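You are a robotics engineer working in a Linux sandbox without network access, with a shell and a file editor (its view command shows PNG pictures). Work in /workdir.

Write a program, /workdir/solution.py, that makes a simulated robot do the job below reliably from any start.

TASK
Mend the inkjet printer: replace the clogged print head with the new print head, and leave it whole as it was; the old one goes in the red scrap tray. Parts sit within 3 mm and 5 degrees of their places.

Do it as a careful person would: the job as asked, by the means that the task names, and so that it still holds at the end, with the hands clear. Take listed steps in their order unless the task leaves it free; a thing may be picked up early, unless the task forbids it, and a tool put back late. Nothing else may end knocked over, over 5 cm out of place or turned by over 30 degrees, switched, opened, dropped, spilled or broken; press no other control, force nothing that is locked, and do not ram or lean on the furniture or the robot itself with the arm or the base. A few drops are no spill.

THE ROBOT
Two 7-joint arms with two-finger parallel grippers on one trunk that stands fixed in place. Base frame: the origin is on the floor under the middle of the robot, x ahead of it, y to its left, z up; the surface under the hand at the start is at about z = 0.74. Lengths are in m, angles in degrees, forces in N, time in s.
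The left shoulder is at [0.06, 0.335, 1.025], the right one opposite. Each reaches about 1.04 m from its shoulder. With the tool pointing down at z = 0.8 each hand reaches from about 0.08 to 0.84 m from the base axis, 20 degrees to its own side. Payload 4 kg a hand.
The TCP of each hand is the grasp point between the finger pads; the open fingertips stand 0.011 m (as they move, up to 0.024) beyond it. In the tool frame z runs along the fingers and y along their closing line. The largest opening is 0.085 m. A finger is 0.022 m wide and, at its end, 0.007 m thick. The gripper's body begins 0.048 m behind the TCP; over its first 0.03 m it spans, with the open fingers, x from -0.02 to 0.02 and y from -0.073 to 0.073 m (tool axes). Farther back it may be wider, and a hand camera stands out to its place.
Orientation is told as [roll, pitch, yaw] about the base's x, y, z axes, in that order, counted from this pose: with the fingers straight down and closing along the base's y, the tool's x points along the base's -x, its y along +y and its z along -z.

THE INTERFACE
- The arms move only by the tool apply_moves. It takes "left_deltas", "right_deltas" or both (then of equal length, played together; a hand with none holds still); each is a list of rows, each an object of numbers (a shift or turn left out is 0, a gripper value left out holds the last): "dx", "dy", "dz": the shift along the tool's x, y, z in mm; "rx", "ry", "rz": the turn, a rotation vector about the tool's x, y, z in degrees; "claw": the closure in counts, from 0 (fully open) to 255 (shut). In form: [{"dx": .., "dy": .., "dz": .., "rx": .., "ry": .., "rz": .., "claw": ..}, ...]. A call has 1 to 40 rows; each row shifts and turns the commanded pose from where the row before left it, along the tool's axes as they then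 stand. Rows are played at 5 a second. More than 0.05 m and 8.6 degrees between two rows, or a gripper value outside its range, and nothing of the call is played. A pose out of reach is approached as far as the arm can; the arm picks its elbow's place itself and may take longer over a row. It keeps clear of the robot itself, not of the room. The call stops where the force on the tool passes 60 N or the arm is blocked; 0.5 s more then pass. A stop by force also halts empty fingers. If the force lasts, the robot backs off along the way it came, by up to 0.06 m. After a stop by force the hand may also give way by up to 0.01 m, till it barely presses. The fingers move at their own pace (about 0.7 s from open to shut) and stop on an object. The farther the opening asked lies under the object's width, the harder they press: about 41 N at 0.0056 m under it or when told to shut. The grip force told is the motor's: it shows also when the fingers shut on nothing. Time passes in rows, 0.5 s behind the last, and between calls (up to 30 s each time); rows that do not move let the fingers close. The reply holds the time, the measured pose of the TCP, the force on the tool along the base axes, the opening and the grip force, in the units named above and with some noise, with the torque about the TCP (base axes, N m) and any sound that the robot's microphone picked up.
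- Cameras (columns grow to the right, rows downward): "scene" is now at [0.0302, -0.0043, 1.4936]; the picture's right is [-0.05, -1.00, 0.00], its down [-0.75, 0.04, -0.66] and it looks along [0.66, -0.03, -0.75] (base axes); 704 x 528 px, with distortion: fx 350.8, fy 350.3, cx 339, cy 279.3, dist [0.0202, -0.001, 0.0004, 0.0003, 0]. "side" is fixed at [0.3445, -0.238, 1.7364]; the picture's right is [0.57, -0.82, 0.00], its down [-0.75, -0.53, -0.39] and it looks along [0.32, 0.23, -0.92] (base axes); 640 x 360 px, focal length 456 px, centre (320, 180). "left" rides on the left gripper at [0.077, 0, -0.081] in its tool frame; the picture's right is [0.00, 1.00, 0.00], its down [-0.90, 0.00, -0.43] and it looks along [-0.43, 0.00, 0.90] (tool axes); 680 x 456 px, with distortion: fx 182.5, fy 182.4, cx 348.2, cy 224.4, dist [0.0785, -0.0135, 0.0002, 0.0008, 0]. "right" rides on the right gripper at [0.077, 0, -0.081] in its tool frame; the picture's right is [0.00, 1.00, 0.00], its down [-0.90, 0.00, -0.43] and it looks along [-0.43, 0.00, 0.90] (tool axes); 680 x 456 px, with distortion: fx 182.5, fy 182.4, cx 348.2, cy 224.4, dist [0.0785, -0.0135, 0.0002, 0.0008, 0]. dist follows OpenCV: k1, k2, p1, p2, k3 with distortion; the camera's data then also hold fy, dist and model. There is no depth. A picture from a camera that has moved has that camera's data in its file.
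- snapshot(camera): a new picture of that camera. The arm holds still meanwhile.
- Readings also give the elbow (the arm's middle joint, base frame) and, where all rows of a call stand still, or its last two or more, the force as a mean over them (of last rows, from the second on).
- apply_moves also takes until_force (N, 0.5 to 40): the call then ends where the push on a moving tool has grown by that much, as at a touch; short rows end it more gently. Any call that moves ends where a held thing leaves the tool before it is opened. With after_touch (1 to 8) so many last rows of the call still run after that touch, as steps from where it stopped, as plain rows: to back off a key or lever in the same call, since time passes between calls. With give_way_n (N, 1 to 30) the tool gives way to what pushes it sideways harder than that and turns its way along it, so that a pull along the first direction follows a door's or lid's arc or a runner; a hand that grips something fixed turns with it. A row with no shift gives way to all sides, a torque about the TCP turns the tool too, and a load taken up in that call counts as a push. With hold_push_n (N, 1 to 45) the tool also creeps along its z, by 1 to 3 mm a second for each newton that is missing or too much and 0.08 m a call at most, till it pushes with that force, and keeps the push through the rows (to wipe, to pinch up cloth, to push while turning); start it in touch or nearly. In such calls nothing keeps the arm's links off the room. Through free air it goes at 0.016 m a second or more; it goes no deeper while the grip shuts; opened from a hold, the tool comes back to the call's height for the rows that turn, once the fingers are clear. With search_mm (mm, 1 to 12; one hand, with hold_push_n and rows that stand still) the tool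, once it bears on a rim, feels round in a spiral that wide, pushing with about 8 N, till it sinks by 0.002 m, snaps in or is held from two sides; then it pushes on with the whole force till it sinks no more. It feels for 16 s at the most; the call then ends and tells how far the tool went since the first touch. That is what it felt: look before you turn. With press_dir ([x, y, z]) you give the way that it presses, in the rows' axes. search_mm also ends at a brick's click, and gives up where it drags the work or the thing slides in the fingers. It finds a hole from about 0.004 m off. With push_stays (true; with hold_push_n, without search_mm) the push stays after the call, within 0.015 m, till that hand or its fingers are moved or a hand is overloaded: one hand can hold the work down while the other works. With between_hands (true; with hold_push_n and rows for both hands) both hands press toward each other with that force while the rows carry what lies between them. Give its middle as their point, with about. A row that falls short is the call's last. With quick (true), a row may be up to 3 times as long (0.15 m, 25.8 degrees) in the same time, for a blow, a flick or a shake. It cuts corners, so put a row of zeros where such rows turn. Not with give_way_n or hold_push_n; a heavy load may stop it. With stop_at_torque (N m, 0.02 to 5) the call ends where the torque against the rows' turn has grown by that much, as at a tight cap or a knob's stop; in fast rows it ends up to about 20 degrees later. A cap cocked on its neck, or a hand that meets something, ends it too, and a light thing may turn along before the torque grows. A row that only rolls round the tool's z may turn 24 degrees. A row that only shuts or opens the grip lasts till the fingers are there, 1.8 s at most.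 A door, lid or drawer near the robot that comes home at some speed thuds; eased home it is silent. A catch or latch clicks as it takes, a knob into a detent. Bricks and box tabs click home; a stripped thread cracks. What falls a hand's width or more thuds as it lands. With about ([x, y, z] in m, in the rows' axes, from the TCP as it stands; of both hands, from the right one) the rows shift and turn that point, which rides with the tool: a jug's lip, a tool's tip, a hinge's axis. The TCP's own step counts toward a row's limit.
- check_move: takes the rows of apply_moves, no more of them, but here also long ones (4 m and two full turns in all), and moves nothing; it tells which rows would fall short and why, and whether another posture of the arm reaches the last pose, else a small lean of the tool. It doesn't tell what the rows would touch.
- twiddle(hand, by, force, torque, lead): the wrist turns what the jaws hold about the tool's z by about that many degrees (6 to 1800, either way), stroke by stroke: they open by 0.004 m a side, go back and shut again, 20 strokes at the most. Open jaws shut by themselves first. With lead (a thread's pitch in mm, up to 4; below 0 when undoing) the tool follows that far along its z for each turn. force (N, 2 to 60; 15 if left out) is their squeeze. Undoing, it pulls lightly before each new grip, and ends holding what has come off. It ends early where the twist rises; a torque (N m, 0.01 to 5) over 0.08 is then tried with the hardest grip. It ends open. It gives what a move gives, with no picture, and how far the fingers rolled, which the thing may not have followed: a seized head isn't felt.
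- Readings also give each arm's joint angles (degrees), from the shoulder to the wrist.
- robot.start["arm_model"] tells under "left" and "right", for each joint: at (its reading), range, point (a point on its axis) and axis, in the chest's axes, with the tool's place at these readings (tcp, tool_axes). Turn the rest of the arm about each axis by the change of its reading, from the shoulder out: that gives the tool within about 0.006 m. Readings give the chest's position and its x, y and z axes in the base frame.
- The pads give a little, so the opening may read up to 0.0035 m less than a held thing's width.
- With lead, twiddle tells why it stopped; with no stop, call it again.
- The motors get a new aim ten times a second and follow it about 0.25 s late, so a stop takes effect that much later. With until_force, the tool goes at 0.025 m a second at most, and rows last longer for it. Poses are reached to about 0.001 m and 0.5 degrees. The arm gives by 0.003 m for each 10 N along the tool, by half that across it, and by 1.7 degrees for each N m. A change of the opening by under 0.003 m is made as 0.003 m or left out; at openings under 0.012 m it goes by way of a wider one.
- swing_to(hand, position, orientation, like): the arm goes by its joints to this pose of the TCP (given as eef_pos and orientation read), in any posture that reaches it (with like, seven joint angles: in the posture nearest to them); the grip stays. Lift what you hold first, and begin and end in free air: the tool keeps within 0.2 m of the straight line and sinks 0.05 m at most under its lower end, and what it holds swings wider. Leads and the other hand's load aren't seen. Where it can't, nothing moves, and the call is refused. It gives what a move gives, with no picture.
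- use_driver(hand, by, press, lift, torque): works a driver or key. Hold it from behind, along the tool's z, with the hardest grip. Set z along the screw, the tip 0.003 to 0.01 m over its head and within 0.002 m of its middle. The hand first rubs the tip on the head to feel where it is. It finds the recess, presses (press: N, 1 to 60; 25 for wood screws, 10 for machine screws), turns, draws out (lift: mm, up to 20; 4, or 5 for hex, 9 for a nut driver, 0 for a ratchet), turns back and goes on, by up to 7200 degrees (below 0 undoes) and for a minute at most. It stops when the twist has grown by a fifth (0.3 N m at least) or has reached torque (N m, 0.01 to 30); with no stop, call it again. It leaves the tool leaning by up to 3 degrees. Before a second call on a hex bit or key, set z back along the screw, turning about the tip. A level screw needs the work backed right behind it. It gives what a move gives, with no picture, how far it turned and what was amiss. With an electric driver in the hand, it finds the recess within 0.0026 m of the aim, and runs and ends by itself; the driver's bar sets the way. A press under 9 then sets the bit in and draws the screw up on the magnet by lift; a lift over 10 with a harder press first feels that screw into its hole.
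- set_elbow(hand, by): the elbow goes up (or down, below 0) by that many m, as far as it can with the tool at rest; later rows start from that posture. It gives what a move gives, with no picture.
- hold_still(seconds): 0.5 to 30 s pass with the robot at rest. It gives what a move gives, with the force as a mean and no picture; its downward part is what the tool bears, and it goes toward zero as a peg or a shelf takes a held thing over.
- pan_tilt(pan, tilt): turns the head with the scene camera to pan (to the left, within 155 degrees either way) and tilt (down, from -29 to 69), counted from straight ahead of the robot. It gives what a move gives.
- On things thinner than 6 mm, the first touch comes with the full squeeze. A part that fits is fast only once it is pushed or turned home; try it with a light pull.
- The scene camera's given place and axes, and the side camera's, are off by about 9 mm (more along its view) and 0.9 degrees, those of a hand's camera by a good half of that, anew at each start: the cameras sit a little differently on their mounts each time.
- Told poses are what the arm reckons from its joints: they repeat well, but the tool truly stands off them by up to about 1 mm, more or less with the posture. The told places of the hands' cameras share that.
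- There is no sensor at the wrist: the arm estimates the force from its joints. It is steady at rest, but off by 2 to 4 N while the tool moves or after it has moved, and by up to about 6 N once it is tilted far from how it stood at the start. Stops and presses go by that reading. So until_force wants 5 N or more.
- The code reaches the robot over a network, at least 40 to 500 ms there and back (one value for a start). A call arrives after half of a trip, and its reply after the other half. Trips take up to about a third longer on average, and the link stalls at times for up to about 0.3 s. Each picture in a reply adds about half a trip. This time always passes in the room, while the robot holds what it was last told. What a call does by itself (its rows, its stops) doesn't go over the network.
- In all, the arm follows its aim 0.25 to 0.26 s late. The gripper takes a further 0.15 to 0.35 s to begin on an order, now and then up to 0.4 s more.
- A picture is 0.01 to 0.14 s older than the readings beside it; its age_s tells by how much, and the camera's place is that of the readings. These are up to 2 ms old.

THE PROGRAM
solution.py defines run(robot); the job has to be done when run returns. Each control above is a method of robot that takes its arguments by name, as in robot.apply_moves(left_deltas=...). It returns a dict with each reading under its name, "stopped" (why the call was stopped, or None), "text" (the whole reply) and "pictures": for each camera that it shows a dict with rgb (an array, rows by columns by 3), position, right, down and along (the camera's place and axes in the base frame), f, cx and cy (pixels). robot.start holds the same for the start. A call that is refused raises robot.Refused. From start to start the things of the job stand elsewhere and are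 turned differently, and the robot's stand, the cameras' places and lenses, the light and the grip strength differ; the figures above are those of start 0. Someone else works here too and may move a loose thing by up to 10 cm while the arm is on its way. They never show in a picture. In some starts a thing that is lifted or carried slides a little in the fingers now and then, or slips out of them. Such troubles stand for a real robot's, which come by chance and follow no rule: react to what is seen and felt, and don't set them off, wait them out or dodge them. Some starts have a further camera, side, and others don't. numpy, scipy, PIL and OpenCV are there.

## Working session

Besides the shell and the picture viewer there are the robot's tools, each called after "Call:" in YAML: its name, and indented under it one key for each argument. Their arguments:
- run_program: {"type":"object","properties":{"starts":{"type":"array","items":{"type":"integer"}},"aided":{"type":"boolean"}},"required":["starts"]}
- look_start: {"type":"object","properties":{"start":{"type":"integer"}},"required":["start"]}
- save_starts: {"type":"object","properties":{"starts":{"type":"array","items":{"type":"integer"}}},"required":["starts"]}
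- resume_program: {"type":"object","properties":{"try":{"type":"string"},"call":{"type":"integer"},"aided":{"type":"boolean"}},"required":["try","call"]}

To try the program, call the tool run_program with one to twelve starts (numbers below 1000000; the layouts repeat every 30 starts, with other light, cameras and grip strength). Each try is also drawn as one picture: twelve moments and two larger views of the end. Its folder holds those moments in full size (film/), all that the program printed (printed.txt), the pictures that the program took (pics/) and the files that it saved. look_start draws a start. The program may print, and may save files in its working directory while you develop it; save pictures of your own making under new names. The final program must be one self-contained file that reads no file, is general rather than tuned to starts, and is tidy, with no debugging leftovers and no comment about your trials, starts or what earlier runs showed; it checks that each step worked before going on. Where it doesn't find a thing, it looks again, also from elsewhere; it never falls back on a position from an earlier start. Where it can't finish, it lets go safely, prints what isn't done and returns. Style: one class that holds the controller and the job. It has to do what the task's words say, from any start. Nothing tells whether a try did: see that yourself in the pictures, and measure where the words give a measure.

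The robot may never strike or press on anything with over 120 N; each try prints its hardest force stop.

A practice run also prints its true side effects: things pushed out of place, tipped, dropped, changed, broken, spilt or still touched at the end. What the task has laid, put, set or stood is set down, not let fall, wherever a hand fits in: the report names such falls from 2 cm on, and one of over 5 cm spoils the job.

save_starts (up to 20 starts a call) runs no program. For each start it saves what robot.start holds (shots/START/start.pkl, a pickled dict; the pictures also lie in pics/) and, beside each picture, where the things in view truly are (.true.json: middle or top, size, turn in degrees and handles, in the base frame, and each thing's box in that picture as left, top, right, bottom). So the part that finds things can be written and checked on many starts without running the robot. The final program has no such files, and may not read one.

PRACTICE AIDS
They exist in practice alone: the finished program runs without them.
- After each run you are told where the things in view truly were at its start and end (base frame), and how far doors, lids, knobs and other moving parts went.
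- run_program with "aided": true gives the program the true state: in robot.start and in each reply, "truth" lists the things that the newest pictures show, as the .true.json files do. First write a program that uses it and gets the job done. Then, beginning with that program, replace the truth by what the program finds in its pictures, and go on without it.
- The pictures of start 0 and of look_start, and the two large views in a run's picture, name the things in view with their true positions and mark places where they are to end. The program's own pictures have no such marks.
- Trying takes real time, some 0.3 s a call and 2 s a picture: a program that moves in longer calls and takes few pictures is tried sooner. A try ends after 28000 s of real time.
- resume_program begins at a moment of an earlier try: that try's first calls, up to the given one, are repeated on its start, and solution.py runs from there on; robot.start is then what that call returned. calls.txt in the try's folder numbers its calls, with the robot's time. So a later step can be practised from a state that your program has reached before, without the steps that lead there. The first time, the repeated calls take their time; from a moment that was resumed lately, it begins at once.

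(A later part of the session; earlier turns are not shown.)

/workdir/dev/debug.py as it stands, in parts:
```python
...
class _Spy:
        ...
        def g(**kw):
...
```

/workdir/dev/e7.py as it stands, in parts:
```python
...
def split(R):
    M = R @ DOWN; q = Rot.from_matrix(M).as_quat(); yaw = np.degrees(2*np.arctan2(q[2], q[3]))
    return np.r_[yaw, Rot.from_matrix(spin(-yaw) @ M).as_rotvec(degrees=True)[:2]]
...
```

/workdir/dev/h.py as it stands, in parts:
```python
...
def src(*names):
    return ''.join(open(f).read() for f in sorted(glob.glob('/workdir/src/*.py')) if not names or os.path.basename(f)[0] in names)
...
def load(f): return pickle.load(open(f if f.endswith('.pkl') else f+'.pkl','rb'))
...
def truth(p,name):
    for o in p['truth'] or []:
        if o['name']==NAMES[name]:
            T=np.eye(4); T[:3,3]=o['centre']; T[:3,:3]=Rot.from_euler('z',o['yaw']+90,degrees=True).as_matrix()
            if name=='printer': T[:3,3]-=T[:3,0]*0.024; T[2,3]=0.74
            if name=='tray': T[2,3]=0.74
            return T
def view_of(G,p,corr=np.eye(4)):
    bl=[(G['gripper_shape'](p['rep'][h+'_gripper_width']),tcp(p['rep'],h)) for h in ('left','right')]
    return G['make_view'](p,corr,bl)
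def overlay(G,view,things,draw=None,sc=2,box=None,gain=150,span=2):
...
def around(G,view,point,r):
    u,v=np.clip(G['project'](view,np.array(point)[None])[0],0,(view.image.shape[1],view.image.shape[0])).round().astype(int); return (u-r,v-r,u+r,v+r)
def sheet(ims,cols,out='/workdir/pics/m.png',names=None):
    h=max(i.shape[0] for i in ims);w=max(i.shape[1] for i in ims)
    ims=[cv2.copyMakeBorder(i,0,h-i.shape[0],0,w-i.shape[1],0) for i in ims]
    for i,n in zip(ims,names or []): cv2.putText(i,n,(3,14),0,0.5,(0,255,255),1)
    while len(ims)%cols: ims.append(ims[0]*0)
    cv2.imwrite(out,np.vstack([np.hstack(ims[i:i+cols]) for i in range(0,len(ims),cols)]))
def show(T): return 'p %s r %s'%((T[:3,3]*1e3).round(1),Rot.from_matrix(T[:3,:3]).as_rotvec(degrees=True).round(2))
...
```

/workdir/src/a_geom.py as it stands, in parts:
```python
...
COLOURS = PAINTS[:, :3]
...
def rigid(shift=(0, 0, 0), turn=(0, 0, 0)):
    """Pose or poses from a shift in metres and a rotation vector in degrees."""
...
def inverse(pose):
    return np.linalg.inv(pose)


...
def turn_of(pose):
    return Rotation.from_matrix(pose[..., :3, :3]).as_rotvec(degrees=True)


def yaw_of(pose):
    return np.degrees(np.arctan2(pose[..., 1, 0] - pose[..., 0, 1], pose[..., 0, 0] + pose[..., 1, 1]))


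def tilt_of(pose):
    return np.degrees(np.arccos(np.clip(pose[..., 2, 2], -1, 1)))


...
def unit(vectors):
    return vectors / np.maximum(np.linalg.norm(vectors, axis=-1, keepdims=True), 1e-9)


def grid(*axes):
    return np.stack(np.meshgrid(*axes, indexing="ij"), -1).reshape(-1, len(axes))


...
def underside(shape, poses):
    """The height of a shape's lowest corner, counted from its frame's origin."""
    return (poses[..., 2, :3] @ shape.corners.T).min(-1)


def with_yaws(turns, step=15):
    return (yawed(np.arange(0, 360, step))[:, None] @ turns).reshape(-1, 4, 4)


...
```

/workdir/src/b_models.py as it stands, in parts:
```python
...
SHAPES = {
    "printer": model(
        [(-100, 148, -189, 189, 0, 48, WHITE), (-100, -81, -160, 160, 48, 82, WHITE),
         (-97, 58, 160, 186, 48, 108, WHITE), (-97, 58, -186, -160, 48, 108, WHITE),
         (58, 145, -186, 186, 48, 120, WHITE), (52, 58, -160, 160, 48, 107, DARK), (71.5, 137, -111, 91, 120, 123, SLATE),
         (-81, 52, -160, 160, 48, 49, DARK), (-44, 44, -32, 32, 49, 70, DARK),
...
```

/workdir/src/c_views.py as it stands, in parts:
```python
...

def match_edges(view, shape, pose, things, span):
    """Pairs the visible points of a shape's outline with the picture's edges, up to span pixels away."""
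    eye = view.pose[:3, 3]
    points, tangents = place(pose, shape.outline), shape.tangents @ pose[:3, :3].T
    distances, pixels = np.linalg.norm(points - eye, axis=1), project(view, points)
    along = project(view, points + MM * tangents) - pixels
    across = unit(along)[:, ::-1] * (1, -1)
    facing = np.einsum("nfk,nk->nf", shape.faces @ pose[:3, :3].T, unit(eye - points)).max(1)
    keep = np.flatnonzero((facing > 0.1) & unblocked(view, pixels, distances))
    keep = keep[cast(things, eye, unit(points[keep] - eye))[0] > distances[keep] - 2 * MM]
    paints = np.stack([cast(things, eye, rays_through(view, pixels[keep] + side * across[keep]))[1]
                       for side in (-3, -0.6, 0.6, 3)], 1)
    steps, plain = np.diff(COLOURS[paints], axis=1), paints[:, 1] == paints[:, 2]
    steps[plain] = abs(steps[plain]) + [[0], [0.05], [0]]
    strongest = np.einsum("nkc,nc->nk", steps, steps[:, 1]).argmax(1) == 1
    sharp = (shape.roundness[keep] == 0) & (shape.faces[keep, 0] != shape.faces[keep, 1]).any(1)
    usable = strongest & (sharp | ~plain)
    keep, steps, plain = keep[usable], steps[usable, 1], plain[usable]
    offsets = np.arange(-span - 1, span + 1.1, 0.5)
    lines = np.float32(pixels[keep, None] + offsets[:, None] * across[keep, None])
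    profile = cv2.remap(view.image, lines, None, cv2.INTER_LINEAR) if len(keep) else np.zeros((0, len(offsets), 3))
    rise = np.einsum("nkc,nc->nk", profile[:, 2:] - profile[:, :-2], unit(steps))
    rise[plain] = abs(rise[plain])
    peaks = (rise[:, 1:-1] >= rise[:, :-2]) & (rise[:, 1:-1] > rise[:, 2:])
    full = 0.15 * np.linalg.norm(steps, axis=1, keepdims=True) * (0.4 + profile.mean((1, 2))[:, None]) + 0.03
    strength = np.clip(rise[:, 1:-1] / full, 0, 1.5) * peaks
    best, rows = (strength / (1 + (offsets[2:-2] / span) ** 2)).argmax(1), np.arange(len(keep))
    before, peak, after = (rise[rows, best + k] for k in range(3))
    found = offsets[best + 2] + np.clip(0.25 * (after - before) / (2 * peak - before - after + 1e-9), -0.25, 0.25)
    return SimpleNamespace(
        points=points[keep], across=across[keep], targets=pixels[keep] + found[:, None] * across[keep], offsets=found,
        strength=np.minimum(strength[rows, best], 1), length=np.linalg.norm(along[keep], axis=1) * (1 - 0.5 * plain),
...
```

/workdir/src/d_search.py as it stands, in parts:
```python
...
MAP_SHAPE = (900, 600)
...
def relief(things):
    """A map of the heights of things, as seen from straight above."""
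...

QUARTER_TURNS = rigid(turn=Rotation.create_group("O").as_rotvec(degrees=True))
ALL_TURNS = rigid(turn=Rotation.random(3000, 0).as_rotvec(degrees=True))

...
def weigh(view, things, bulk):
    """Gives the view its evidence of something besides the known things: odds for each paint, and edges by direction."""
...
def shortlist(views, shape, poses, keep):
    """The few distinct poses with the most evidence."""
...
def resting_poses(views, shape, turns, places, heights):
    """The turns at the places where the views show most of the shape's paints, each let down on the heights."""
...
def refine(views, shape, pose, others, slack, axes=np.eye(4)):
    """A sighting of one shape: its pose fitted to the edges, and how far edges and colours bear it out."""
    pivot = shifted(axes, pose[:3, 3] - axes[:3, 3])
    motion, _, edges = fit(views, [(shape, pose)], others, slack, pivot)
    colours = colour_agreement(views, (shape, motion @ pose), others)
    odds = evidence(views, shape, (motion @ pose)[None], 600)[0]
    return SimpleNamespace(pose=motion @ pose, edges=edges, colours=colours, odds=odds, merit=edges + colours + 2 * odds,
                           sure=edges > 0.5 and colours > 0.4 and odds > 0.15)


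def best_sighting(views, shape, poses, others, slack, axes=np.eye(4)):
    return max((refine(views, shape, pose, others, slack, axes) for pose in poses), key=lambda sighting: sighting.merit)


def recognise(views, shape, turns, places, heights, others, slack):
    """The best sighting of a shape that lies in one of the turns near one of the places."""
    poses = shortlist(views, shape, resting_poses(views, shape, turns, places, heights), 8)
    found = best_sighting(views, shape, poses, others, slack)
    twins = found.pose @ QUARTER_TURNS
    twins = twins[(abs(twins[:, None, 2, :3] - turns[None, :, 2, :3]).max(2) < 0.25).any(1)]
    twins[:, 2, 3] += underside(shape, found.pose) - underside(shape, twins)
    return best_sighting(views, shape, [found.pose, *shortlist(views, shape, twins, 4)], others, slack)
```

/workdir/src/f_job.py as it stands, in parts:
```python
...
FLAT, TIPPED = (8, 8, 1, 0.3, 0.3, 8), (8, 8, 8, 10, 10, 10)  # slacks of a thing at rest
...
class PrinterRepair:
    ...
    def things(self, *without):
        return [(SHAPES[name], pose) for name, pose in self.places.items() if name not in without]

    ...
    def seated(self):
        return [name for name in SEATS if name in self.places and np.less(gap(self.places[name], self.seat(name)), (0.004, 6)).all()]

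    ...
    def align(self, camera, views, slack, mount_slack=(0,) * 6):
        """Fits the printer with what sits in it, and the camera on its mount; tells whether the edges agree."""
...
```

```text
truly, at the start (base frame, m): new print head middle [0.721, 0.142, 0.765], turned -72.0 degrees; black ink cartridge middle [0.621, -0.124, 0.85], turned -90.0 degrees; colour ink cartridge middle [0.621, -0.151, 0.85], turned -90.0 degrees; clogged print head middle [0.616, -0.14, 0.835], turned -90.0 degrees; scrap tray top [0.57, 0.155, 0.744], turned -90.0 degrees; inkjet printer middle [0.64, -0.14, 0.802], turned -90.0 degrees; red scrap tray middle [0.57, 0.155, 0.755], turned -90.0 degrees
truly, at the end (base frame, m): new print head middle [0.614, -0.143, 0.835], turned -92.0 degrees; black ink cartridge middle [0.62, -0.127, 0.85], turned -92.0 degrees; colour ink cartridge middle [0.619, -0.154, 0.85], turned -91.0 degrees; clogged print head middle [0.569, 0.153, 0.769], turned -30.0 degrees; scrap tray top [0.57, 0.155, 0.744], turned -90.0 degrees; key cap middle [0.523, -0.561, 0.746], turned -116.0 degrees; key cap middle [0.527, -0.613, 0.746], turned -79.0 degrees; key cap middle [0.582, -0.562, 0.746], turned -125.0 degrees; key cap middle [0.578, -0.615, 0.746], turned -107.0 degrees; key cap middle [0.633, -0.562, 0.746], turned -59.0 degrees; key cap middle [0.632, -0.616, 0.746], turned -59.0 degrees
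0, 0.0] r[0.0, 0.0, 0.0]
  confirmed colour cartridge: p[553.7, -188.6, 849.9] yaw 0.0 tilt 0.1 ERR [-0.3, -1.6, -0.1] dyaw 0.0 (true tilt 0)
SLIDE to p[615.9, -141.2, 740.0] yaw -0.3 tilt 0.0
      #266 apply r 1 t 545.2 [0.5536, -0.1876, 0.9438] [0.3, 0.1, 90.5] F [-1.7, -1.0, -0.4] w 0.0452 j [18, 33, 3, 81, -2, 67, -104]   
      #268 apply r 12 t 548.5 [0.4572, -0.2407, 0.8897] [-0.1, 0.0, 89.9] F [-0.6, -1.8, -0.1] w 0.0448 j [15, 24, 3, 108, -2, 48, -101]   
      #269 apply r 12 t 551.5 [0.4573, -0.2403, 0.829] [0.0, 0.0, 89.9] F [-1.6, -0.5, 1.1] w 0.0448 j [15, 31, 3, 112, -3, 38, -100] {'until_force': 7}  
      #270 apply r 1 t 553.4 [0.4578, -0.2403, 0.8294] [-0.1, 0.0, 90.0] F [0.8, -0.7, 0.9] w 0.0199 j [15, 30, 3, 112, -3, 38, -100]   
      #271 apply r 13 t 556.6 [0.5154, -0.2077, 0.8292] [0.9, 0.7, 89.0] F [-9.5, -6.5, -6.1] w 0.0199 j [17, 37, 3, 98, -2, 46, -104]   
      #272 apply r 3 t 557.9 [0.5219, -0.2036, 0.8295] [0.9, 0.6, 88.6] F [-12.4, -5.0, -5.7] w 0.0199 j [17, 38, 3, 96, -2, 47, -105]   
      #273 apply r 4 t 559.3 [0.5217, -0.2036, 0.8294] [0.6, 0.6, 88.6] F [1.8, 2.8, -0.8] w 0.0199 j [17, 38, 3, 97, -2, 47, -105]   
      #274 apply r 1 t 560.5 [0.5216, -0.2037, 0.8304] [0.1, 0.1, 89.6] F [0.6, 1.3, -1.1] w 0.0448 j [17, 37, 2, 97, -2, 46, -104]   
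      #275 apply r 7 t 562.5 [0.5219, -0.2034, 0.8902] [0.1, 0.1, 89.6] F [-1.1, -0.9, 0.0] w 0.0448 j [17, 32, 3, 94, -2, 55, -104]   
      #276 apply r 1 t 564.1 [0.5218, -0.2034, 0.8901] [0.1, 0.1, 89.6] F [-1.1, -0.9, 0.1] w 0.0847 j [17, 32, 3, 94, -2, 55, -104]   
      #278 apply r 9 t 567.0 [0.6137, -0.1408, 0.9399] [0.0, -0.4, 94.6] F [-1.9, -0.2, -0.9] w 0.0847 j [20, 42, 3, 64, -2, 74, -103]   
    look 045_right
      #281 apply r 18 t 571.7 [0.6138, -0.1413, 0.9406] [0.3, 0.1, -160.9] F [0.7, -0.9, 0.3] w 0.0847 j [9, 44, -21, 63, 15, 75, -9]   
    look 046_right
      #284 apply r 18 t 576.4 [0.6138, -0.141, 0.9406] [-0.1, 0.0, -55.4] F [0.1, -1.8, 0.9] w 0.0847 j [-1, 50, -46, 62, 34, 80, 85]   
    look 047_right
    fit share 0.77 mount p[-0.1, -0.1, -0.1] r[0.0, 0.0, 0.0]
  measured printer: p[614.3, -144.5, 739.9] yaw -1.9 tilt 0.1 ERR [0.3, -1.3, -0.1] dyaw 0.1 (true tilt 0) mount p[-3.6, -1.1, 8.4] r[0.3, 0.2, 0.2]
      #287 apply r 24 t 587.2 [0.319, -0.5192, 1.0202] [0.0, 0.1, 145.1] F [0.7, 1.0, -0.3] w 0.0847 j [-45, 4, -9, 107, 1, 68, 1]   
The new head and both cartridges are seated, and the old head lies in the tray.
real time 757 s, cpu 96 s

start 13: the program ran to its end; ended at 572 s after 291 calls; force stops 0; side effects: none; picture: runs/014_start13/film.png
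truly, at the start (base frame, m): new print head middle [0.789, 0.153, 0.765], turned 16.0 degrees; black ink cartridge middle [0.671, -0.124, 0.85], turned -90.0 degrees; colour ink cartridge middle [0.671, -0.151, 0.85], turned -90.0 degrees; clogged print head middle [0.666, -0.14, 0.835], turned -90.0 degrees; scrap tray top [0.62, 0.155, 0.744], turned -90.0 degrees; inkjet printer middle [0.69, -0.14, 0.802], turned -90.0 degrees; red scrap tray middle [0.62, 0.155, 0.755], turned -90.0 degrees; key cap middle [0.573, -0.561, 0.746], turned -116.0 degrees
truly, at the end (base frame, m): new print head middle [0.669, -0.144, 0.835], turned -92.0 degrees; black ink cartridge middle [0.674, -0.128, 0.85], turned -92.0 degrees; colour ink cartridge middle [0.673, -0.155, 0.85], turned -92.0 degrees; clogged print head middle [0.618, 0.154, 0.769], turned 1.0 degrees; scrap tray top [0.62, 0.155, 0.744], turned -90.0 degrees; key cap middle [0.573, -0.561, 0.746], turned -116.0 degrees; key cap middle [0.577, -0.613, 0.746], turned -79.0 degrees; key cap middle [0.632, -0.562, 0.746], turned -125.0 degrees; key cap middle [0.628, -0.615, 0.746], turned -107.0 degrees
0, 0.0] r[0.0, 0.0, 0.0]
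  confirmed colour cartridge: p[562.1, -204.4, 849.5] yaw -0.4 tilt 0.1 ERR [1.1, -0.4, -0.5] dyaw -0.4 (true tilt 0)
SLIDE to p[667.3, -140.0, 740.0] yaw -0.2 tilt 0.0
      #270 apply r 1 t 528.5 [0.561, -0.2052, 0.9442] [-0.4, 1.0, 89.4] F [-0.6, 0.4, -2.0] w 0.0448 j [16, 33, 2, 81, 0, 66, -105]   
      #272 apply r 11 t 531.6 [0.4644, -0.2499, 0.8893] [0.0, 0.1, 89.5] F [0.7, 0.0, -1.4] w 0.0448 j [13, 25, 2, 107, -1, 49, -100]   
      #273 apply r 12 t 534.6 [0.4644, -0.2496, 0.8293] [0.0, 0.1, 89.5] F [2.1, -0.1, -1.5] w 0.0448 j [12, 31, 1, 110, 0, 38, -101] {'until_force': 7}  
      #274 apply r 1 t 536.5 [0.4647, -0.2496, 0.8295] [0.0, 0.1, 89.6] F [2.8, -0.5, 0.3] w 0.0199 j [12, 31, 1, 110, 0, 38, -101]   
      #275 apply r 19 t 541.0 [0.5667, -0.2035, 0.8293] [0.7, 0.5, 88.7] F [-12.5, -8.8, -6.1] w 0.0199 j [15, 42, 2, 87, -2, 52, -104]   
      #276 apply r 4 t 542.4 [0.5758, -0.196, 0.8293] [0.6, 0.3, 88.1] F [-11.1, -4.0, -4.7] w 0.0199 j [16, 43, 2, 85, -2, 53, -105]   
      #277 apply r 4 t 543.8 [0.5757, -0.196, 0.8292] [0.4, 0.3, 88.1] F [-1.8, 2.3, -0.9] w 0.0199 j [16, 43, 2, 85, -2, 52, -105]   
      #278 apply r 1 t 545.2 [0.576, -0.1964, 0.8299] [-0.1, -0.2, 89.6] F [1.3, 0.4, -1.2] w 0.0448 j [15, 43, 2, 86, -2, 52, -103]   
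      #279 apply r 7 t 547.2 [0.5757, -0.1966, 0.8899] [-0.1, -0.2, 89.6] F [0.4, 2.2, -2.2] w 0.0448 j [16, 38, 2, 82, -2, 60, -103]   
      #280 apply r 1 t 548.6 [0.5757, -0.1965, 0.8899] [-0.1, -0.2, 89.6] F [0.5, 2.3, -2.3] w 0.0847 j [16, 38, 2, 82, -2, 60, -103]   
      #282 apply r 8 t 551.2 [0.6521, -0.1443, 0.938] [-9.6, -2.5, 93.2] F [0.6, 0.8, -0.5] w 0.0847 j [18, 40, 1, 69, 0, 61, -104]   
    look 044_right
      #285 apply r 18 t 556.0 [0.6516, -0.1447, 0.9385] [-0.1, 10.4, -162.0] F [2.9, 0.7, -3.4] w 0.0847 j [5, 42, -24, 69, 19, 62, -12]   
    look 045_right
      #288 apply r 18 t 560.6 [0.6518, -0.1449, 0.9379] [9.5, -2.5, -57.6] F [0.1, 1.5, -2.1] w 0.0847 j [-4, 48, -47, 68, 38, 68, 82]   
    look 046_right
    fit share 0.81 mount p[-0.2, -0.4, 0.2] r[-0.0, 0.1, -0.0]
  measured printer: p[670.2, -144.1, 739.6] yaw -2.6 tilt 0.1 ERR [1.2, 0.1, -0.4] dyaw -0.6 (true tilt 0) mount p[-2.2, 2.9, 9.1] r[-0.2, 0.3, 0.4]
      #291 apply r 25 t 572.1 [0.3204, -0.5197, 1.021] [0.0, 0.0, 145.1] F [1.1, 0.9, -1.6] w 0.0847 j [-50, 4, -15, 107, 1, 69, 0]   
The new head and both cartridges are seated, and the old head lies in the tray.
real time 731 s, cpu 83 s

start 14: the program ran to its end; ended at 557 s after 273 calls; force stops 0; side effects: none; picture: runs/014_start14/film.png
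truly, at the start (base frame, m): new print head middle [0.714, 0.136, 0.765], turned -43.0 degrees; black ink cartridge middle [0.621, -0.124, 0.85], turned -90.0 degrees; colour ink cartridge middle [0.621, -0.151, 0.85], turned -90.0 degrees; clogged print head middle [0.616, -0.14, 0.835], turned -90.0 degrees; scrap tray top [0.57, 0.155, 0.744], turned -90.0 degrees; red scrap tray middle [0.57, 0.155, 0.755], turned -90.0 degrees; inkjet printer middle [0.64, -0.14, 0.802], turned -90.0 degrees; key cap middle [0.523, -0.561, 0.746], turned -116.0 degrees; leaflet middle [0.9, 0.175, 0.873], turned -91.0 degrees; key cap middle [0.582, -0.562, 0.746], turned -125.0 degrees
truly, at the end (base frame, m): new print head middle [0.617, -0.143, 0.835], turned -91.0 degrees; black ink cartridge middle [0.622, -0.127, 0.85], turned -91.0 degrees; colour ink cartridge middle [0.621, -0.154, 0.85], turned -91.0 degrees; clogged print head middle [0.569, 0.158, 0.769], turned -30.0 degrees; scrap tray top [0.57, 0.155, 0.744], turned -90.0 degrees; key cap middle [0.523, -0.561, 0.746], turned -116.0 degrees; key cap middle [0.527, -0.613, 0.746], turned -79.0 degrees; key cap middle [0.582, -0.562, 0.746], turned -125.0 degrees; key cap middle [0.578, -0.615, 0.746], turned -107.0 degrees; key cap middle [0.633, -0.562, 0.746], turned -59.0 degrees; key cap middle [0.632, -0.616, 0.746], turned -59.0 degrees
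unt p[0.0, 0.0, 0.0] r[0.0, 0.0, 0.0]
  confirmed colour cartridge: p[554.2, -186.6, 849.7] yaw 0.3 tilt 0.1 ERR [-0.8, 0.4, -0.3] dyaw 0.3 (true tilt 0)
SLIDE to p[615.6, -139.8, 740.0] yaw 0.1 tilt 0.0
      #252 apply r 1 t 515.1 [0.5538, -0.1871, 0.9433] [0.1, 0.0, 90.1] F [-1.1, -0.2, -0.3] w 0.0448 j [19, 32, 5, 81, -3, 66, -104]   
      #254 apply r 12 t 518.4 [0.4581, -0.2379, 0.8888] [0.0, 0.0, 90.5] F [-0.4, -0.5, 0.7] w 0.0448 j [17, 24, 6, 108, -3, 48, -99]   
      #255 apply r 12 t 521.4 [0.458, -0.2379, 0.8301] [0.0, 0.0, 90.5] F [-0.3, -0.1, -0.1] w 0.0448 j [17, 31, 5, 111, -4, 38, -98] {'until_force': 7}  
      #256 apply r 1 t 523.1 [0.4586, -0.2378, 0.8305] [-0.4, 0.0, 90.2] F [0.6, -0.3, 1.6] w 0.02 j [17, 30, 5, 112, -4, 38, -98]   
      #257 apply r 13 t 526.3 [0.5134, -0.2057, 0.8304] [0.9, 0.7, 88.8] F [-15.9, -5.5, -0.4] w 0.02 j [19, 37, 5, 98, -4, 46, -103]   
      #258 apply r 4 t 527.7 [0.5248, -0.2023, 0.8305] [0.8, 0.6, 89.2] F [-12.3, -6.7, -0.9] w 0.02 j [19, 38, 5, 96, -4, 48, -103]   
      #259 apply r 4 t 529.1 [0.5247, -0.2023, 0.8304] [0.6, 0.5, 89.2] F [2.4, -2.5, 0.3] w 0.02 j [19, 38, 5, 96, -4, 47, -103]   
      #260 apply r 1 t 530.4 [0.5235, -0.2024, 0.8302] [0.1, 0.0, 90.2] F [-0.1, -0.5, 2.2] w 0.0448 j [18, 37, 5, 97, -4, 46, -101]   
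      #261 apply r 7 t 532.4 [0.524, -0.2022, 0.8898] [0.0, 0.0, 90.2] F [0.3, -1.4, 1.7] w 0.0448 j [19, 32, 6, 93, -4, 55, -102]   
      #262 apply r 1 t 534.0 [0.524, -0.2022, 0.8898] [0.1, 0.0, 90.2] F [0.2, -1.2, 1.7] w 0.0848 j [19, 32, 6, 93, -4, 55, -102]   
      #264 apply r 9 t 536.9 [0.6162, -0.1395, 0.9394] [0.1, 0.0, 94.3] F [-1.3, -1.1, 0.9] w 0.0848 j [21, 43, 6, 63, -4, 75, -102]   
    look 041_right
      #267 apply r 18 t 541.6 [0.6167, -0.1394, 0.9394] [0.2, 0.1, -160.7] F [-1.5, -0.8, 0.7] w 0.0848 j [10, 44, -19, 62, 14, 75, -8]   
    look 042_right
      #270 apply r 18 t 546.2 [0.6167, -0.1397, 0.9393] [0.1, 0.1, -55.9] F [-0.9, -0.4, 0.9] w 0.0848 j [0, 49, -43, 62, 31, 79, 86]   
    look 043_right
    fit share 0.82 mount p[-0.1, -0.3, 0.2] r[0.0, 0.0, 0.0]
  measured printer: p[616.2, -143.1, 739.7] yaw -1.0 tilt 0.1 ERR [-0.8, 0.5, -0.3] dyaw -0.0 (true tilt 0) mount p[2.6, 0.0, 2.7] r[0.1, -0.1, -0.1]
      #273 apply r 24 t 557.4 [0.3211, -0.5208, 1.0213] [0.1, -0.2, 145.5] F [-0.3, -0.4, 1.0] w 0.0848 j [-43, 4, -7, 107, 1, 69, 1]   
The new head and both cartridges are seated, and the old head lies in the tray.
real time 736 s, cpu 92 s
```

```bash
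cd /workdir; for d in runs/014_*; do echo == $d; grep  "Trying\|HUNT\|found\|CHECK\|unsure\|could not\|Stopp\|blocked\|vs ref [1-9][0-9]\.\|vs ref [3-9]\." $d/printed.txt | cut -c1-170 | head -12; done; grep -n -A32 "^PUT colour" runs/014_start3/printed.txt | cut -c1-200
```

```text
== runs/014_start1
  grip seen  colour cartridge: p[387.4, -365.8, 771.2] yaw 105.0 tilt 1.8 ERR [0.4, -0.8, -1.8] dyaw -0.0 (true tilt 1) | vs ref 4.3 mm 1.0 deg
  grip seen  new head: p[382.9, -114.5, 770.7] yaw -14.8 tilt 0.3 ERR [0.9, 0.5, -2.3] dyaw 0.2 (true tilt 0) | vs ref 3.5 mm 0.1 deg
Trying again: the black cartridge slipped out of the fingers.
HUNT ('black cartridge', array([ 0.40114664, -0.22562194,  0.83155367]))
    sighting e 0.49 c 0.78 o 0.07 unsure p[519.5, -323.4, 799.6] yaw 91.0 tilt 90.0
    sighting e 0.43 c 0.78 o 0.07 unsure p[519.3, -323.4, 799.9] yaw 90.9 tilt 90.0
  found black cartridge: p[396.5, -248.8, 765.9] yaw 68.5 tilt 0.3 ERR [0.5, -0.8, -0.1] dyaw 0.5 (true tilt 0) 42 s
  grip seen  colour cartridge: p[568.6, -222.3, 907.6] yaw 1.8 tilt 0.5 ERR [-0.4, -0.3, -1.4] dyaw -0.2 (true tilt 1) | vs ref 3.3 mm 0.5 deg
== runs/014_start10
  grip seen  colour cartridge: p[395.9, -413.3, 768.9] yaw 74.7 tilt 0.5 ERR [0.9, -0.3, -2.1] dyaw -0.3 (true tilt 0) | vs ref 6.7 mm 0.2 deg
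Trying again: the colour cartridge slipped out of the fingers.
HUNT ('colour cartridge', array([ 0.40993312, -0.34158406,  0.83212527]))
  found colour cartridge: p[403.2, -357.9, 764.7] yaw 55.3 tilt 0.2 ERR [1.2, 0.1, -1.3] dyaw 0.3 (true tilt 0) 46 s
== runs/014_start11
== runs/014_start12
  grip seen  new head: p[367.9, -77.8, 764.4] yaw -0.3 tilt 1.5 ERR [0.9, 0.2, -2.6] dyaw -0.3 (true tilt 0) | vs ref 8.1 mm 0.6 deg
Trying again: the black cartridge slipped out of the fingers.
HUNT ('black cartridge', array([ 0.38588707, -0.20470645,  0.83222415]))
  found black cartridge: p[381.5, -216.1, 765.3] yaw 73.0 tilt 0.0 ERR [0.5, -1.1, -0.7] dyaw 0.0 (true tilt 0) 42 s
== runs/014_start13
== runs/014_start14
Trying again: the black cartridge slipped out of the fingers.
HUNT ('black cartridge', array([ 0.37036605, -0.23509305,  0.78114056]))
  found black cartridge: p[370.3, -222.0, 765.5] yaw 113.2 tilt 0.1 ERR [-0.7, 0.0, -0.5] dyaw 0.2 (true tilt 0) 40 s
== runs/014_start15
  grip seen  new head: p[382.7, -105.2, 767.3] yaw 74.8 tilt 0.3 ERR [0.7, -0.2, -1.7] dyaw -0.2 (true tilt 0) | vs ref 5.8 mm 0.2 deg
  grip seen  black cartridge: p[562.9, -193.8, 890.4] yaw -2.1 tilt 0.6 ERR [-0.1, 1.2, -0.6] dyaw -0.1 (true tilt 0) | vs ref 3.3 mm 0.7 deg
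== runs/014_start18
== runs/014_start2
== runs/014_start27
  grip seen  black cartridge: p[344.8, -174.2, 772.5] yaw 119.9 tilt 0.8 ERR [-0.2, -1.2, -1.5] dyaw -0.1 (true tilt 1) | vs ref 3.8 mm 1.5 deg
== runs/014_start3
Trying again: the colour cartridge slipped out of the fingers.
HUNT ('colour cartridge', array([ 0.41002651, -0.26296779,  0.84112307]))
    sighting e 0.30 c 0.84 o 0.76 unsure p[385.6, -225.7, 754.3] yaw -127.0 tilt 89.9
    sighting e 0.30 c 0.83 o 0.74 unsure p[385.5, -225.4, 753.6] yaw -127.1 tilt 89.8
    sighting e 0.29 c 0.85 o 0.75 unsure p[385.3, -225.3, 753.4] yaw -126.6 tilt 88.9
    sighting e 0.23 c 0.85 o 0.75 unsure p[385.1, -225.2, 753.4] yaw -126.8 tilt 88.4
    sighting e 0.42 c 0.52 o 0.65 unsure p[381.8, -225.8, 755.1] yaw 52.3 tilt 90.0
    sighting e 0.43 c 0.51 o 0.64 unsure p[381.7, -226.3, 755.2] yaw 51.1 tilt 90.0
    sighting e 0.32 c 0.80 o 0.82 unsure p[385.6, -225.4, 754.5] yaw 52.8 tilt 90.0
    sighting e 0.33 c 0.79 o 0.81 unsure p[385.6, -225.5, 754.2] yaw 52.8 tilt 90.0
    sighting e 0.33 c 0.79 o 0.81 unsure p[385.6, -225.5, 753.9] yaw 52.8 tilt 90.0
    sighting e 0.34 c 0.79 o 0.81 unsure p[385.6, -225.5, 753.9] yaw 52.8 tilt 90.0
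== runs/014_start9
Trying again: the fingers missed the colour cartridge.
HUNT ('colour cartridge', array([ 0.3860007 , -0.36461083,  0.76555474]))
  found colour cartridge: p[367.9, -445.8, 764.8] yaw 93.2 tilt 0.2 ERR [0.9, 1.2, -1.2] dyaw 1.2 (true tilt 0) 94 s
78:PUT colour cartridge table
79-      #75 apply r 28 t 176.1 [0.4097, -0.263, 0.8743] [0.2, 0.2, 139.4] F [0.4, 0.5, 0.3] w 0.0269 j [-9, 23, -26, 117, 15, 43, -67]  stopped in row 16 (right hand): the held thing left the tool; t
80-Trying again: the colour cartridge slipped out of the fingers.
81-HUNT ('colour cartridge', array([ 0.41002651, -0.26296779,  0.84112307]))
82-      #76 apply r 1 t 178.1 [0.4097, -0.263, 0.8743] [0.2, 0.2, 139.4] F [1.0, -0.2, 0.2] w 0.0851 j [-9, 23, -26, 117, 15, 43, -67]   
83-      #78 apply r 11 t 181.3 [0.4098, -0.2631, 0.8624] [0.1, 0.1, 86.5] F [0.3, 0.1, 0.5] w 0.0851 j [3, 23, -10, 118, 6, 40, -111]   
84-    look 014_right
85-      #81 apply r 18 t 185.8 [0.4101, -0.2631, 0.8595] [-0.3, 0.2, -168.1] F [1.3, 0.8, 1.5] w 0.0851 j [-19, 28, -40, 118, 26, 42, -25]   
86-    look 015_right
87-      #84 apply r 18 t 190.4 [0.4095, -0.2635, 0.8635] [0.1, -0.1, -63.3] F [0.2, -0.4, 1.1] w 0.0851 j [-34, 41, -68, 117, 47, 56, 58]   
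88-    look 016_right
89-    sighting e 0.30 c 0.84 o 0.76 unsure p[385.6, -225.7, 754.3] yaw -127.0 tilt 89.9
90-    sighting e 0.30 c 0.83 o 0.74 unsure p[385.5, -225.4, 753.6] yaw -127.1 tilt 89.8
91-    sighting e 0.29 c 0.85 o 0.75 unsure p[385.3, -225.3, 753.4] yaw -126.6 tilt 88.9
92-    sighting e 0.23 c 0.85 o 0.75 unsure p[385.1, -225.2, 753.4] yaw -126.8 tilt 88.4
93-      #87 apply r 23 t 212.5 [0.3202, -0.5192, 1.0202] [0.2, 0.0, 145.0] F [0.7, -1.7, 0.0] w 0.0851 j [-81, 8, -50, 106, 6, 69, -6]   
94-    look 017_scene
95-    sighting e 0.42 c 0.52 o 0.65 unsure p[381.8, -225.8, 755.1] yaw 52.3 tilt 90.0
96-    sighting e 0.43 c 0.51 o 0.64 unsure p[381.7, -226.3, 755.2] yaw 51.1 tilt 90.0
97-      #89 apply r 1 t 217.4 [0.3202, -0.5192, 1.0202] [0.2, 0.0, 145.0] F [0.7, -1.6, -0.1] w 0.0851 j [-81, 8, -50, 106, 6, 69, -6]   
98-      #91 apply r 17 t 221.8 [0.3819, -0.2261, 0.8624] [0.1, 0.1, 93.5] F [0.4, -1.3, 0.6] w 0.0851 j [-7, 24, -32, 121, 19, 40, -124]   
99-    look 018_right
100-      #94 apply r 18 t 226.4 [0.3823, -0.2261, 0.8555] [0.1, 0.2, -161.4] F [1.6, -1.0, 1.5] w 0.0851 j [-25, 35, -60, 121, 43, 48, -43]   
101-    look 019_right
102-      #97 apply r 18 t 231.0 [0.3819, -0.226, 0.855] [0.2, 0.3, -56.4] F [0.9, -1.5, 0.9] w 0.0851 j [-32, 54, -84, 121, 60, 68, 42]   
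103-    look 020_right
104-    sighting e 0.32 c 0.80 o 0.82 unsure p[385.6, -225.4, 754.5] yaw 52.8 tilt 90.0
105-    sighting e 0.33 c 0.79 o 0.81 unsure p[385.6, -225.5, 754.2] yaw 52.8 tilt 90.0
106-    sighting e 0.33 c 0.79 o 0.81 unsure p[385.6, -225.5, 753.9] yaw 52.8 tilt 90.0
107-    sighting e 0.34 c 0.79 o 0.81 unsure p[385.6, -225.5, 753.9] yaw 52.8 tilt 90.0
108-      #99 apply r 1 t 247.6 [0.382, -0.2261, 0.8551] [0.2, 0.3, -56.4] F [1.0, -1.5, 0.9] w 0.0851 j [-32, 54, -84, 121, 60, 68, 42]   
109-      #101 apply r 33 t 255.2 [0.3432, -0.3174, 0.89] [0.2, 0.1, 78.5] F [0.9, 1.3, 1.0] w 0.0851 j [-29, 14, -37, 128, 13, 42, -118]   
110-    look 021_right
```

```bash
cd /workdir && cat > dev/t18.py <<'EOF'
from h import *
G={}; exec(src('a','b','c','d','e','f'),G); globals().update({k:v for k,v in G.items() if k[0]!='_'})
none=np.zeros(MAP_SHAPE,bool); ims=[]
n='colour cartridge'; sh=SHAPES[n]; vs=[]
for k in (14,15,16):
    p=load('/workdir/runs/014_start3/%03d_right'%k); st=p['state']; vs.append(view_of(G,p,st['mounts']['right']))
oth=[(SHAPES[m],T) for m,T in st['places'].items() if m!=n]
for v in vs: weigh(v,oth,none)
mid=np.array([.385,-.225,.76]); pl=mid[:2]+grid(*[np.arange(-.03,.03,.006)]*2)
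r=recognise(vs,sh,with_yaws(sh.rests),pl,relief(oth),oth,FLAT); print(show(r.pose),r.edges,r.colours,r.odds)
print([o for o in p['truth'] if 'colour' in o['name']])
for v in vs: ims.append(overlay(G,v,[(sh,r.pose)]+oth,[(sh,r.pose)],4,around(G,v,mid,60)))
for v in vs: ims.append(overlay(G,v,oth,[],4,around(G,v,mid,60)))
sheet(ims,3)
EOF
cd dev; python3 t18.py
```

```text
p [ 385.5 -225.4  753.6] r [ 47.44 -95.36 -95.68] 0.3055215487461444 0.8268853480075931 0.7425332377996163
[{'name': 'colour ink cartridge', 'centre': [0.385, -0.224, 0.755], 'size': [0.031, 0.053, 0.052], 'yaw': -38.0, 'tilt': 90, 'foot_top_z': [0.74, 0.771]}]
```

View /workdir/pics/m.png

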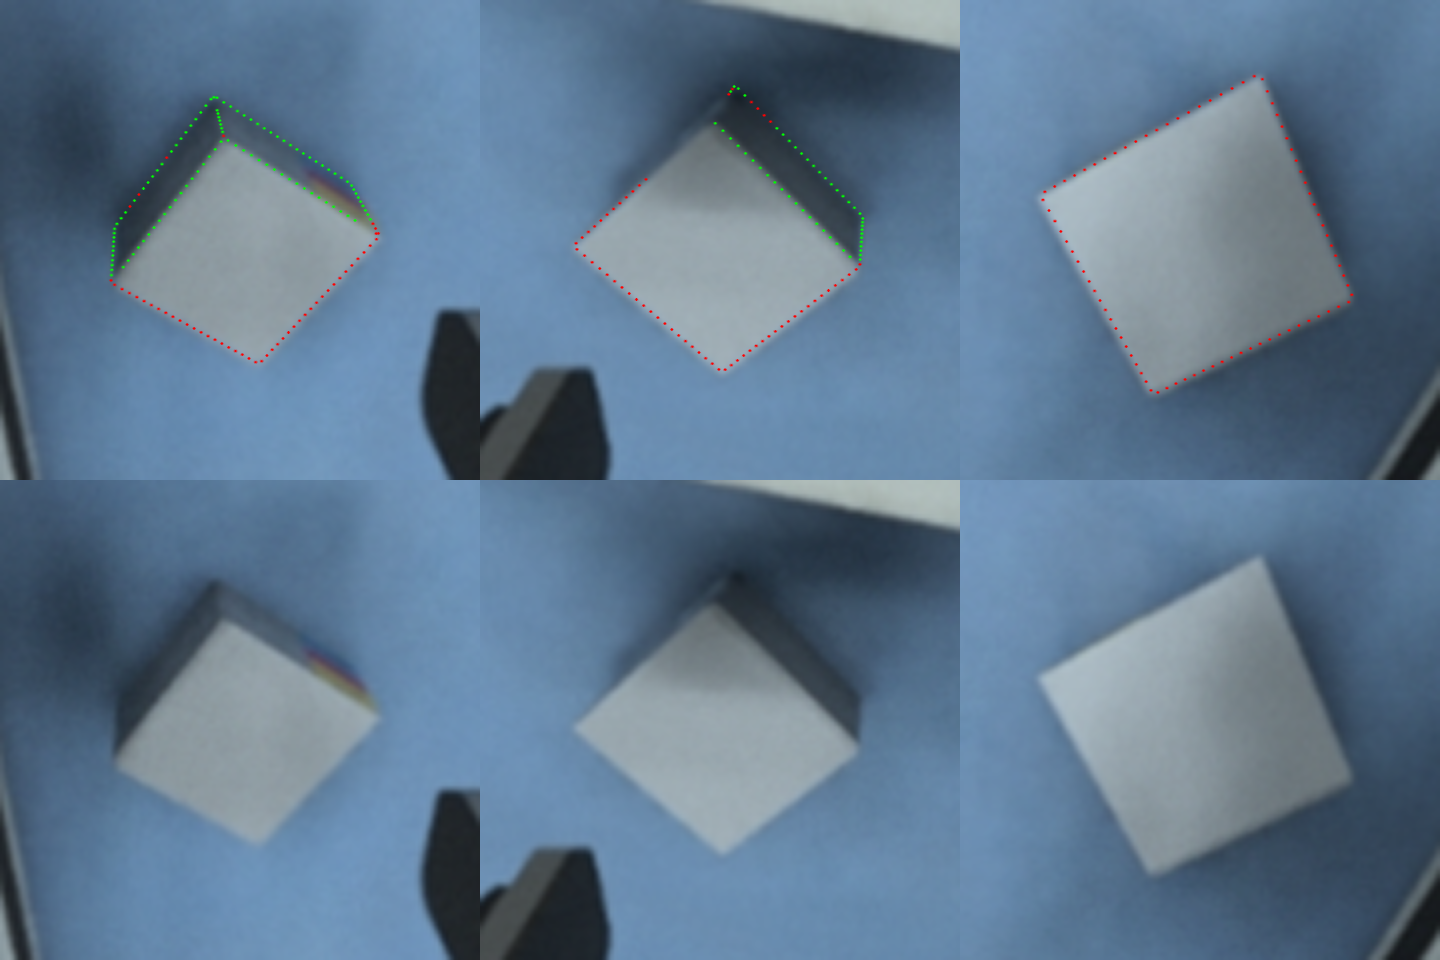

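```bash
cd /workdir && cp -r src src_014 && python3 - <<'EOF'
def rep(a,b,n=1):
    global s
    assert s.count(a)>=1,a
    assert n==0 or s.count(a)==n,(a,s.count(a))
    s=s.replace(a,b)
f='src/c_views.py'; s=open(f).read()
rep('''    keep, steps, plain = keep[usable], steps[usable, 1], plain[usable]
''','''    keep, steps, plain, paints = keep[usable], steps[usable, 1], plain[usable], paints[usable]
''')
rep('''    rise = np.einsum("nkc,nc->nk", profile[:, 2:] - profile[:, :-2], unit(steps))
    rise[plain] = abs(rise[plain])
''','''    lit = unit(COLOURS[paints[:, 2]] * SHADINGS[:, None, None] - COLOURS[paints[:, 1]])
    rise = np.einsum("nkc,snc->snk", profile[:, 2:] - profile[:, :-2], lit).max(0)
''')
rep('''def match_edges(''','''SHADINGS = np.array([0.6, 1, 1.7])  # how much more light one side of an edge may get than the other


def match_edges(''')
open(f,'w').write(s)
EOF
cat > dev/replay.py <<'EOF'
"""offline replay of confirm / align on recorded pictures"""
from h import *
import re,types
def module(folder='src'):
    G={}; exec(''.join(open(f).read() for f in sorted(glob.glob(f'/workdir/{folder}/*.py'))),G); return G
def log_of(d):
    f=d+'/log.txt'
    return open(f if os.path.exists(f) else d+'/printed.txt').read().split('\n')
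def restore(G,d,tag):
    p=load(f'{d}/{tag}'); job=G['PrinterRepair'](types.SimpleNamespace(start=p['rep'])); vars(job).update(p['state'])
    if os.path.exists(d+'/clutter.npz'):
        c=np.load(d+'/clutter.npz'); job.clutter,job.bulk=c['clutter'],c['bulk']
    return job,p,view_of(G,p,job.mounts[p['hand']])
def confirms(pat='01[2-9]*'):
    for d in sorted(glob.glob('/workdir/runs/'+pat)):
        tag=None
        for l in log_of(d):
            m=re.match(r'    look (\S+)',l)
            if m: tag=m[1]
            m=re.match(r'  confirm (.*)',l)
            if m: yield d,tag,m[1]
def measures(pat='01[2-9]*'):
    for d in sorted(glob.glob('/workdir/runs/'+pat)):
        tags=[]
        for l in log_of(d):
            m=re.match(r'    look (\S+)',l)
            if m: tags.append(m[1])
            if l.startswith('  measured'): yield d,tags[-3:]
EOF
cat > dev/t19.py <<'EOF'
from replay import *
folder=sys.argv[1]; G=module(folder); g=types.SimpleNamespace(**G)
res=[]; mounts={}
for d,tags in measures():
    R=[restore(G,d,t) for t in tags]; job=R[0][0]; T=truth(R[0][1],'printer')
    if T is None: continue
    ok=job.align('right',[r[2] for r in R],(20,20,.5,.03,.03,3),(4,4,10,.7,.7,.7))
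    res.append([*(job.places['printer']-T)[:3,3]*1e3,g.yaw_of(job.places['printer'])-g.yaw_of(T),ok]); mounts.setdefault(d,[]).append(np.r_[job.mounts['right'][:3,3]*1e3,g.turn_of(job.mounts['right'])])
res=np.array(res,float); print(folder,len(res),'mean',res.mean(0).round(2),'sd',res.std(0).round(2),'mount sd',np.mean([np.std(m,0) for m in mounts.values()],0).round(2))
out=[]
for d,tag,n in confirms():
    job,p,v=restore(G,d,tag)
    if n=='printer' or n in job.seated(): continue
    T=truth(p,n); 
    if T is None: continue
    oth=job.things(n)+job.load(); g.weigh(v,oth,job.bulk); r=g.refine([v],g.SHAPES[n],job.places[n],oth,g.FLAT)
    if n!='tray' and g.tilt_of(r.pose)<3 and np.linalg.norm((r.pose-T)[:3,3])<.01: out.append([*(r.pose-T)[:3,3]*1e3,(g.yaw_of(r.pose)-g.yaw_of(T)+180)%360-180,r.edges,r.colours,r.odds])
out=np.array(out); print(len(out),'mean',out.mean(0).round(2),'sd',out.std(0).round(2),'min',out.min(0).round(2),'max',out.max(0).round(2))
EOF
cd dev; python3 t18.py | head -1; (OMP_NUM_THREADS=1 python3 t19.py src_014 > /tmp/a.txt 2>&1 &  OMP_NUM_THREADS=1 python3 t19.py src > /tmp/b.txt 2>&1; wait); cat /tmp/a.txt /tmp/b.txt
```

```text
p [ 385.5 -225.8  755.1] r [ 47.35 -95.46 -95.73] 0.905893065264216 0.8419067473114371 0.7784981864855177
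src_014 65 mean [ 0.15  0.11 -0.03  0.05  1.  ] sd [0.59 1.06 0.18 0.43 0.  ] mount sd [0.15 0.11 0.12 0.02 0.05 0.07]
157 mean [ 0.19 -0.03 -0.59  0.04  0.77  0.75  0.64] sd [0.6  0.9  0.33 0.5  0.09 0.11 0.12] min [-1.48 -1.93 -1.51 -1.47  0.35  0.45  0.32] max [1.63 2.04 1.13 1.96 0.95 0.92 0.88]
src 65 mean [ 0.15  0.11 -0.03  0.04  1.  ] sd [0.59 1.06 0.18 0.44 0.  ] mount sd [0.16 0.11 0.12 0.02 0.05 0.07]
157 mean [ 0.19 -0.04 -0.61  0.02  0.82  0.75  0.64] sd [0.59 0.9  0.34 0.51 0.06 0.11 0.12] min [-1.48 -2.11 -1.28 -1.57  0.35  0.45  0.32] max [1.63 2.02 1.15 1.71 0.95 0.94 0.88]
```

```bash
cd /workdir && python3 - <<'EOF'
def rep(a,b,n=1):
    global s
    assert s.count(a)>=1,a
    assert n==0 or s.count(a)==n,(a,s.count(a))
    s=s.replace(a,b)
f='src/d_search.py'; s=open(f).read()
rep('''    return SimpleNamespace(pose=motion @ pose, edges=edges, colours=colours, odds=odds, merit=edges + colours + 2 * odds,
                           sure=edges > 0.5 and colours > 0.4 and odds > 0.15)
''','''    merit = edges + colours + 2 * odds
    return SimpleNamespace(pose=motion @ pose, edges=edges, colours=colours, odds=odds, merit=merit,
                           sure=merit > 2.4 or edges > 0.55 and colours > 0.4 and odds > 0.15)
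''')
a=s.index('def recognise(')
s=s[:a]+'''def best_twin(views, shape, pose, turns, others, slack):
    """The best sighting of a shape that fills about the same room as in a pose, but lies another way up or round."""
    twins = pose @ QUARTER_TURNS[1:]
    twins = twins[(abs(twins[:, None, 2, :3] - turns[None, :, 2, :3]).max(2) < 0.25).any(1)]
    twins[:, 2, 3] += underside(shape, pose) - underside(shape, twins)
    return best_sighting(views, shape, shortlist(views, shape, twins, 4), others, slack)


def recognise(views, shape, turns, places, heights, others, slack):
    """The best sighting of a shape that lies in one of the turns near one of the places."""
    poses = shortlist(views, shape, resting_poses(views, shape, turns, places, heights), 8)
    found = best_sighting(views, shape, poses, others, slack)
    return max(found, best_twin(views, shape, found.pose, turns, others, slack), key=lambda sighting: sighting.merit)
'''
rep('''QUARTER_TURNS = rigid(turn=Rotation.create_group("O").as_rotvec(degrees=True))
''','''QUARTER_TURNS = rigid(turn=[turn for turn in Rotation.create_group("O").as_rotvec(degrees=True) if turn.any()])
''')
rep('QUARTER_TURNS[1:]','QUARTER_TURNS')
open(f,'w').write(s)
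EOF
cat > dev/t20.py <<'EOF'
from replay import *
G=module(); g=types.SimpleNamespace(**G); print(len(g.QUARTER_TURNS))
out={}
for d,tag,n in list(confirms())[int(sys.argv[1])::2]:
    job,p,v=restore(G,d,tag)
    if n in('printer','tray') or n in job.seated(): continue
    sh=g.SHAPES[n]; oth=job.things(n)+job.load(); g.weigh(v,oth,job.bulk); r=g.refine([v],sh,job.places[n],oth,g.FLAT)
    t=time.time(); w=g.best_twin([v],sh,r.pose,sh.rests,oth,g.FLAT)
    out.setdefault(n,[]).append(r.merit-w.merit)
    if r.merit-w.merit<.25 or r.edges<.65: print(d[-12:],tag,n,'e %.2f c %.2f o %.2f | twin e %.2f c %.2f o %.2f'%(r.edges,r.colours,r.odds,w.edges,w.colours,w.odds),'tilt %.0f'%g.tilt_of(r.pose),show(g.inverse(r.pose)@w.pose),'%.1f s'%(time.time()-t))
for n,o in out.items(): print(n,np.percentile(o,[0,10,50,90]).round(2))
EOF
cd dev; (OMP_NUM_THREADS=1 python3 t20.py 0 > /tmp/a.txt 2>&1 &  OMP_NUM_THREADS=1 python3 t20.py 1 > /tmp/b.txt 2>&1; wait); cat /tmp/a.txt /tmp/b.txt; cat t9.py
```

```text
23
colour cartridge [0.97 1.2  1.31 1.41]
black cartridge [0.58 0.61 0.67 0.74]
new head [1.05 1.18 1.55 1.99]
old head [1.38 1.61 1.88 2.08]
23
/014_start18 028_left new head e 0.35 c 0.69 o 0.42 | twin e 0.42 c 0.35 o 0.11 tilt 0 p [ 0.7 -2.1  0.3] r [  -0.06    0.   -179.52] 0.2 s
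colour cartridge [0.6  1.06 1.28 1.4 ]
old head [1.35 1.44 1.86 2.01]
new head [0.87 1.13 1.47 2.  ]
black cartridge [0.56 0.59 0.69 0.78]
from h import *
G={}; exec(src('a','b','c','d'),G); globals().update({k:v for k,v in G.items() if k[0]!='_'})
print({n:len(s.rests) for n,s in SHAPES.items()})
C=load('cal'); none=np.zeros(MAP_SHAPE,bool); ims=[]; FLAT=(8,8,1.5,.5,.5,8); FREE=(8,8,8,10,10,10)
found={}
for d,n,ks,seated in (('011_start18','colour cartridge',(19,20,21),('black cartridge','old head')),('011_start18','black cartridge',(33,34,35),('old head',)),('011_start18','old head',(47,48,49),()),('010_start3','old head',(26,27,28),())):
    ps=[load(glob.glob(f'../runs/{d}/{k}_*.pkl')[0]) for k in ks]; P,mt=C[d]
    vs=[view_of(G,p,mt if p['hand']=='right' else np.eye(4)) for p in ps]
    o=[o for p in ps for o in p['truth'] if o['name']==NAMES[n]][0]; c=np.array(o['centre'])
    others=[(SHAPES['printer'],P)]+[(SHAPES[m],P@SEATS[m]) for m in seated]+[(SHAPES[m],T) for (dd,m),T in found.items() if dd==d]
    T=[truth(p,'tray') for p in ps if truth(p,'tray') is not None]
    if T: others.append((SHAPES['tray'],T[0]))
    t=time.time(); H=relief(others)
    for v in vs: weigh(v,others,none)
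    pl=grid(*[np.arange(-.13,.13,.006)]*2)+c[:2]+(.03,-.04); print(d,n,ps[0]['hand'],o['centre'],o['yaw'],o['tilt'],'prep %.1f'%(time.time()-t))
    for tag,views,turns,slack in (('one',vs[:1],with_yaws(SHAPES[n].rests),FLAT),('flat',vs,with_yaws(SHAPES[n].rests),FLAT),('all',vs,ALL_TURNS,FREE)):
        t=time.time(); r=recognise(views,SHAPES[n],turns,pl,H,others,slack)
        print('  ',tag,show(r.pose),'e %.2f c %.2f o %.2f t %.1f'%(r.edges,r.colours,r.odds,time.time()-t))
        if tag=='flat': r2=refine(vs,SHAPES[n],r.pose,others,FREE); print('   freed',show(r2.pose),'e %.2f c %.2f'%(r2.edges,r2.colours))
    found[d,n]=r.pose
    ims+=[overlay(G,v,others+[(SHAPES[n],r.pose)],[(SHAPES[n],r.pose)],sc=2,box=around(G,v,c,60)) for v in vs]
sheet(ims,6)
```

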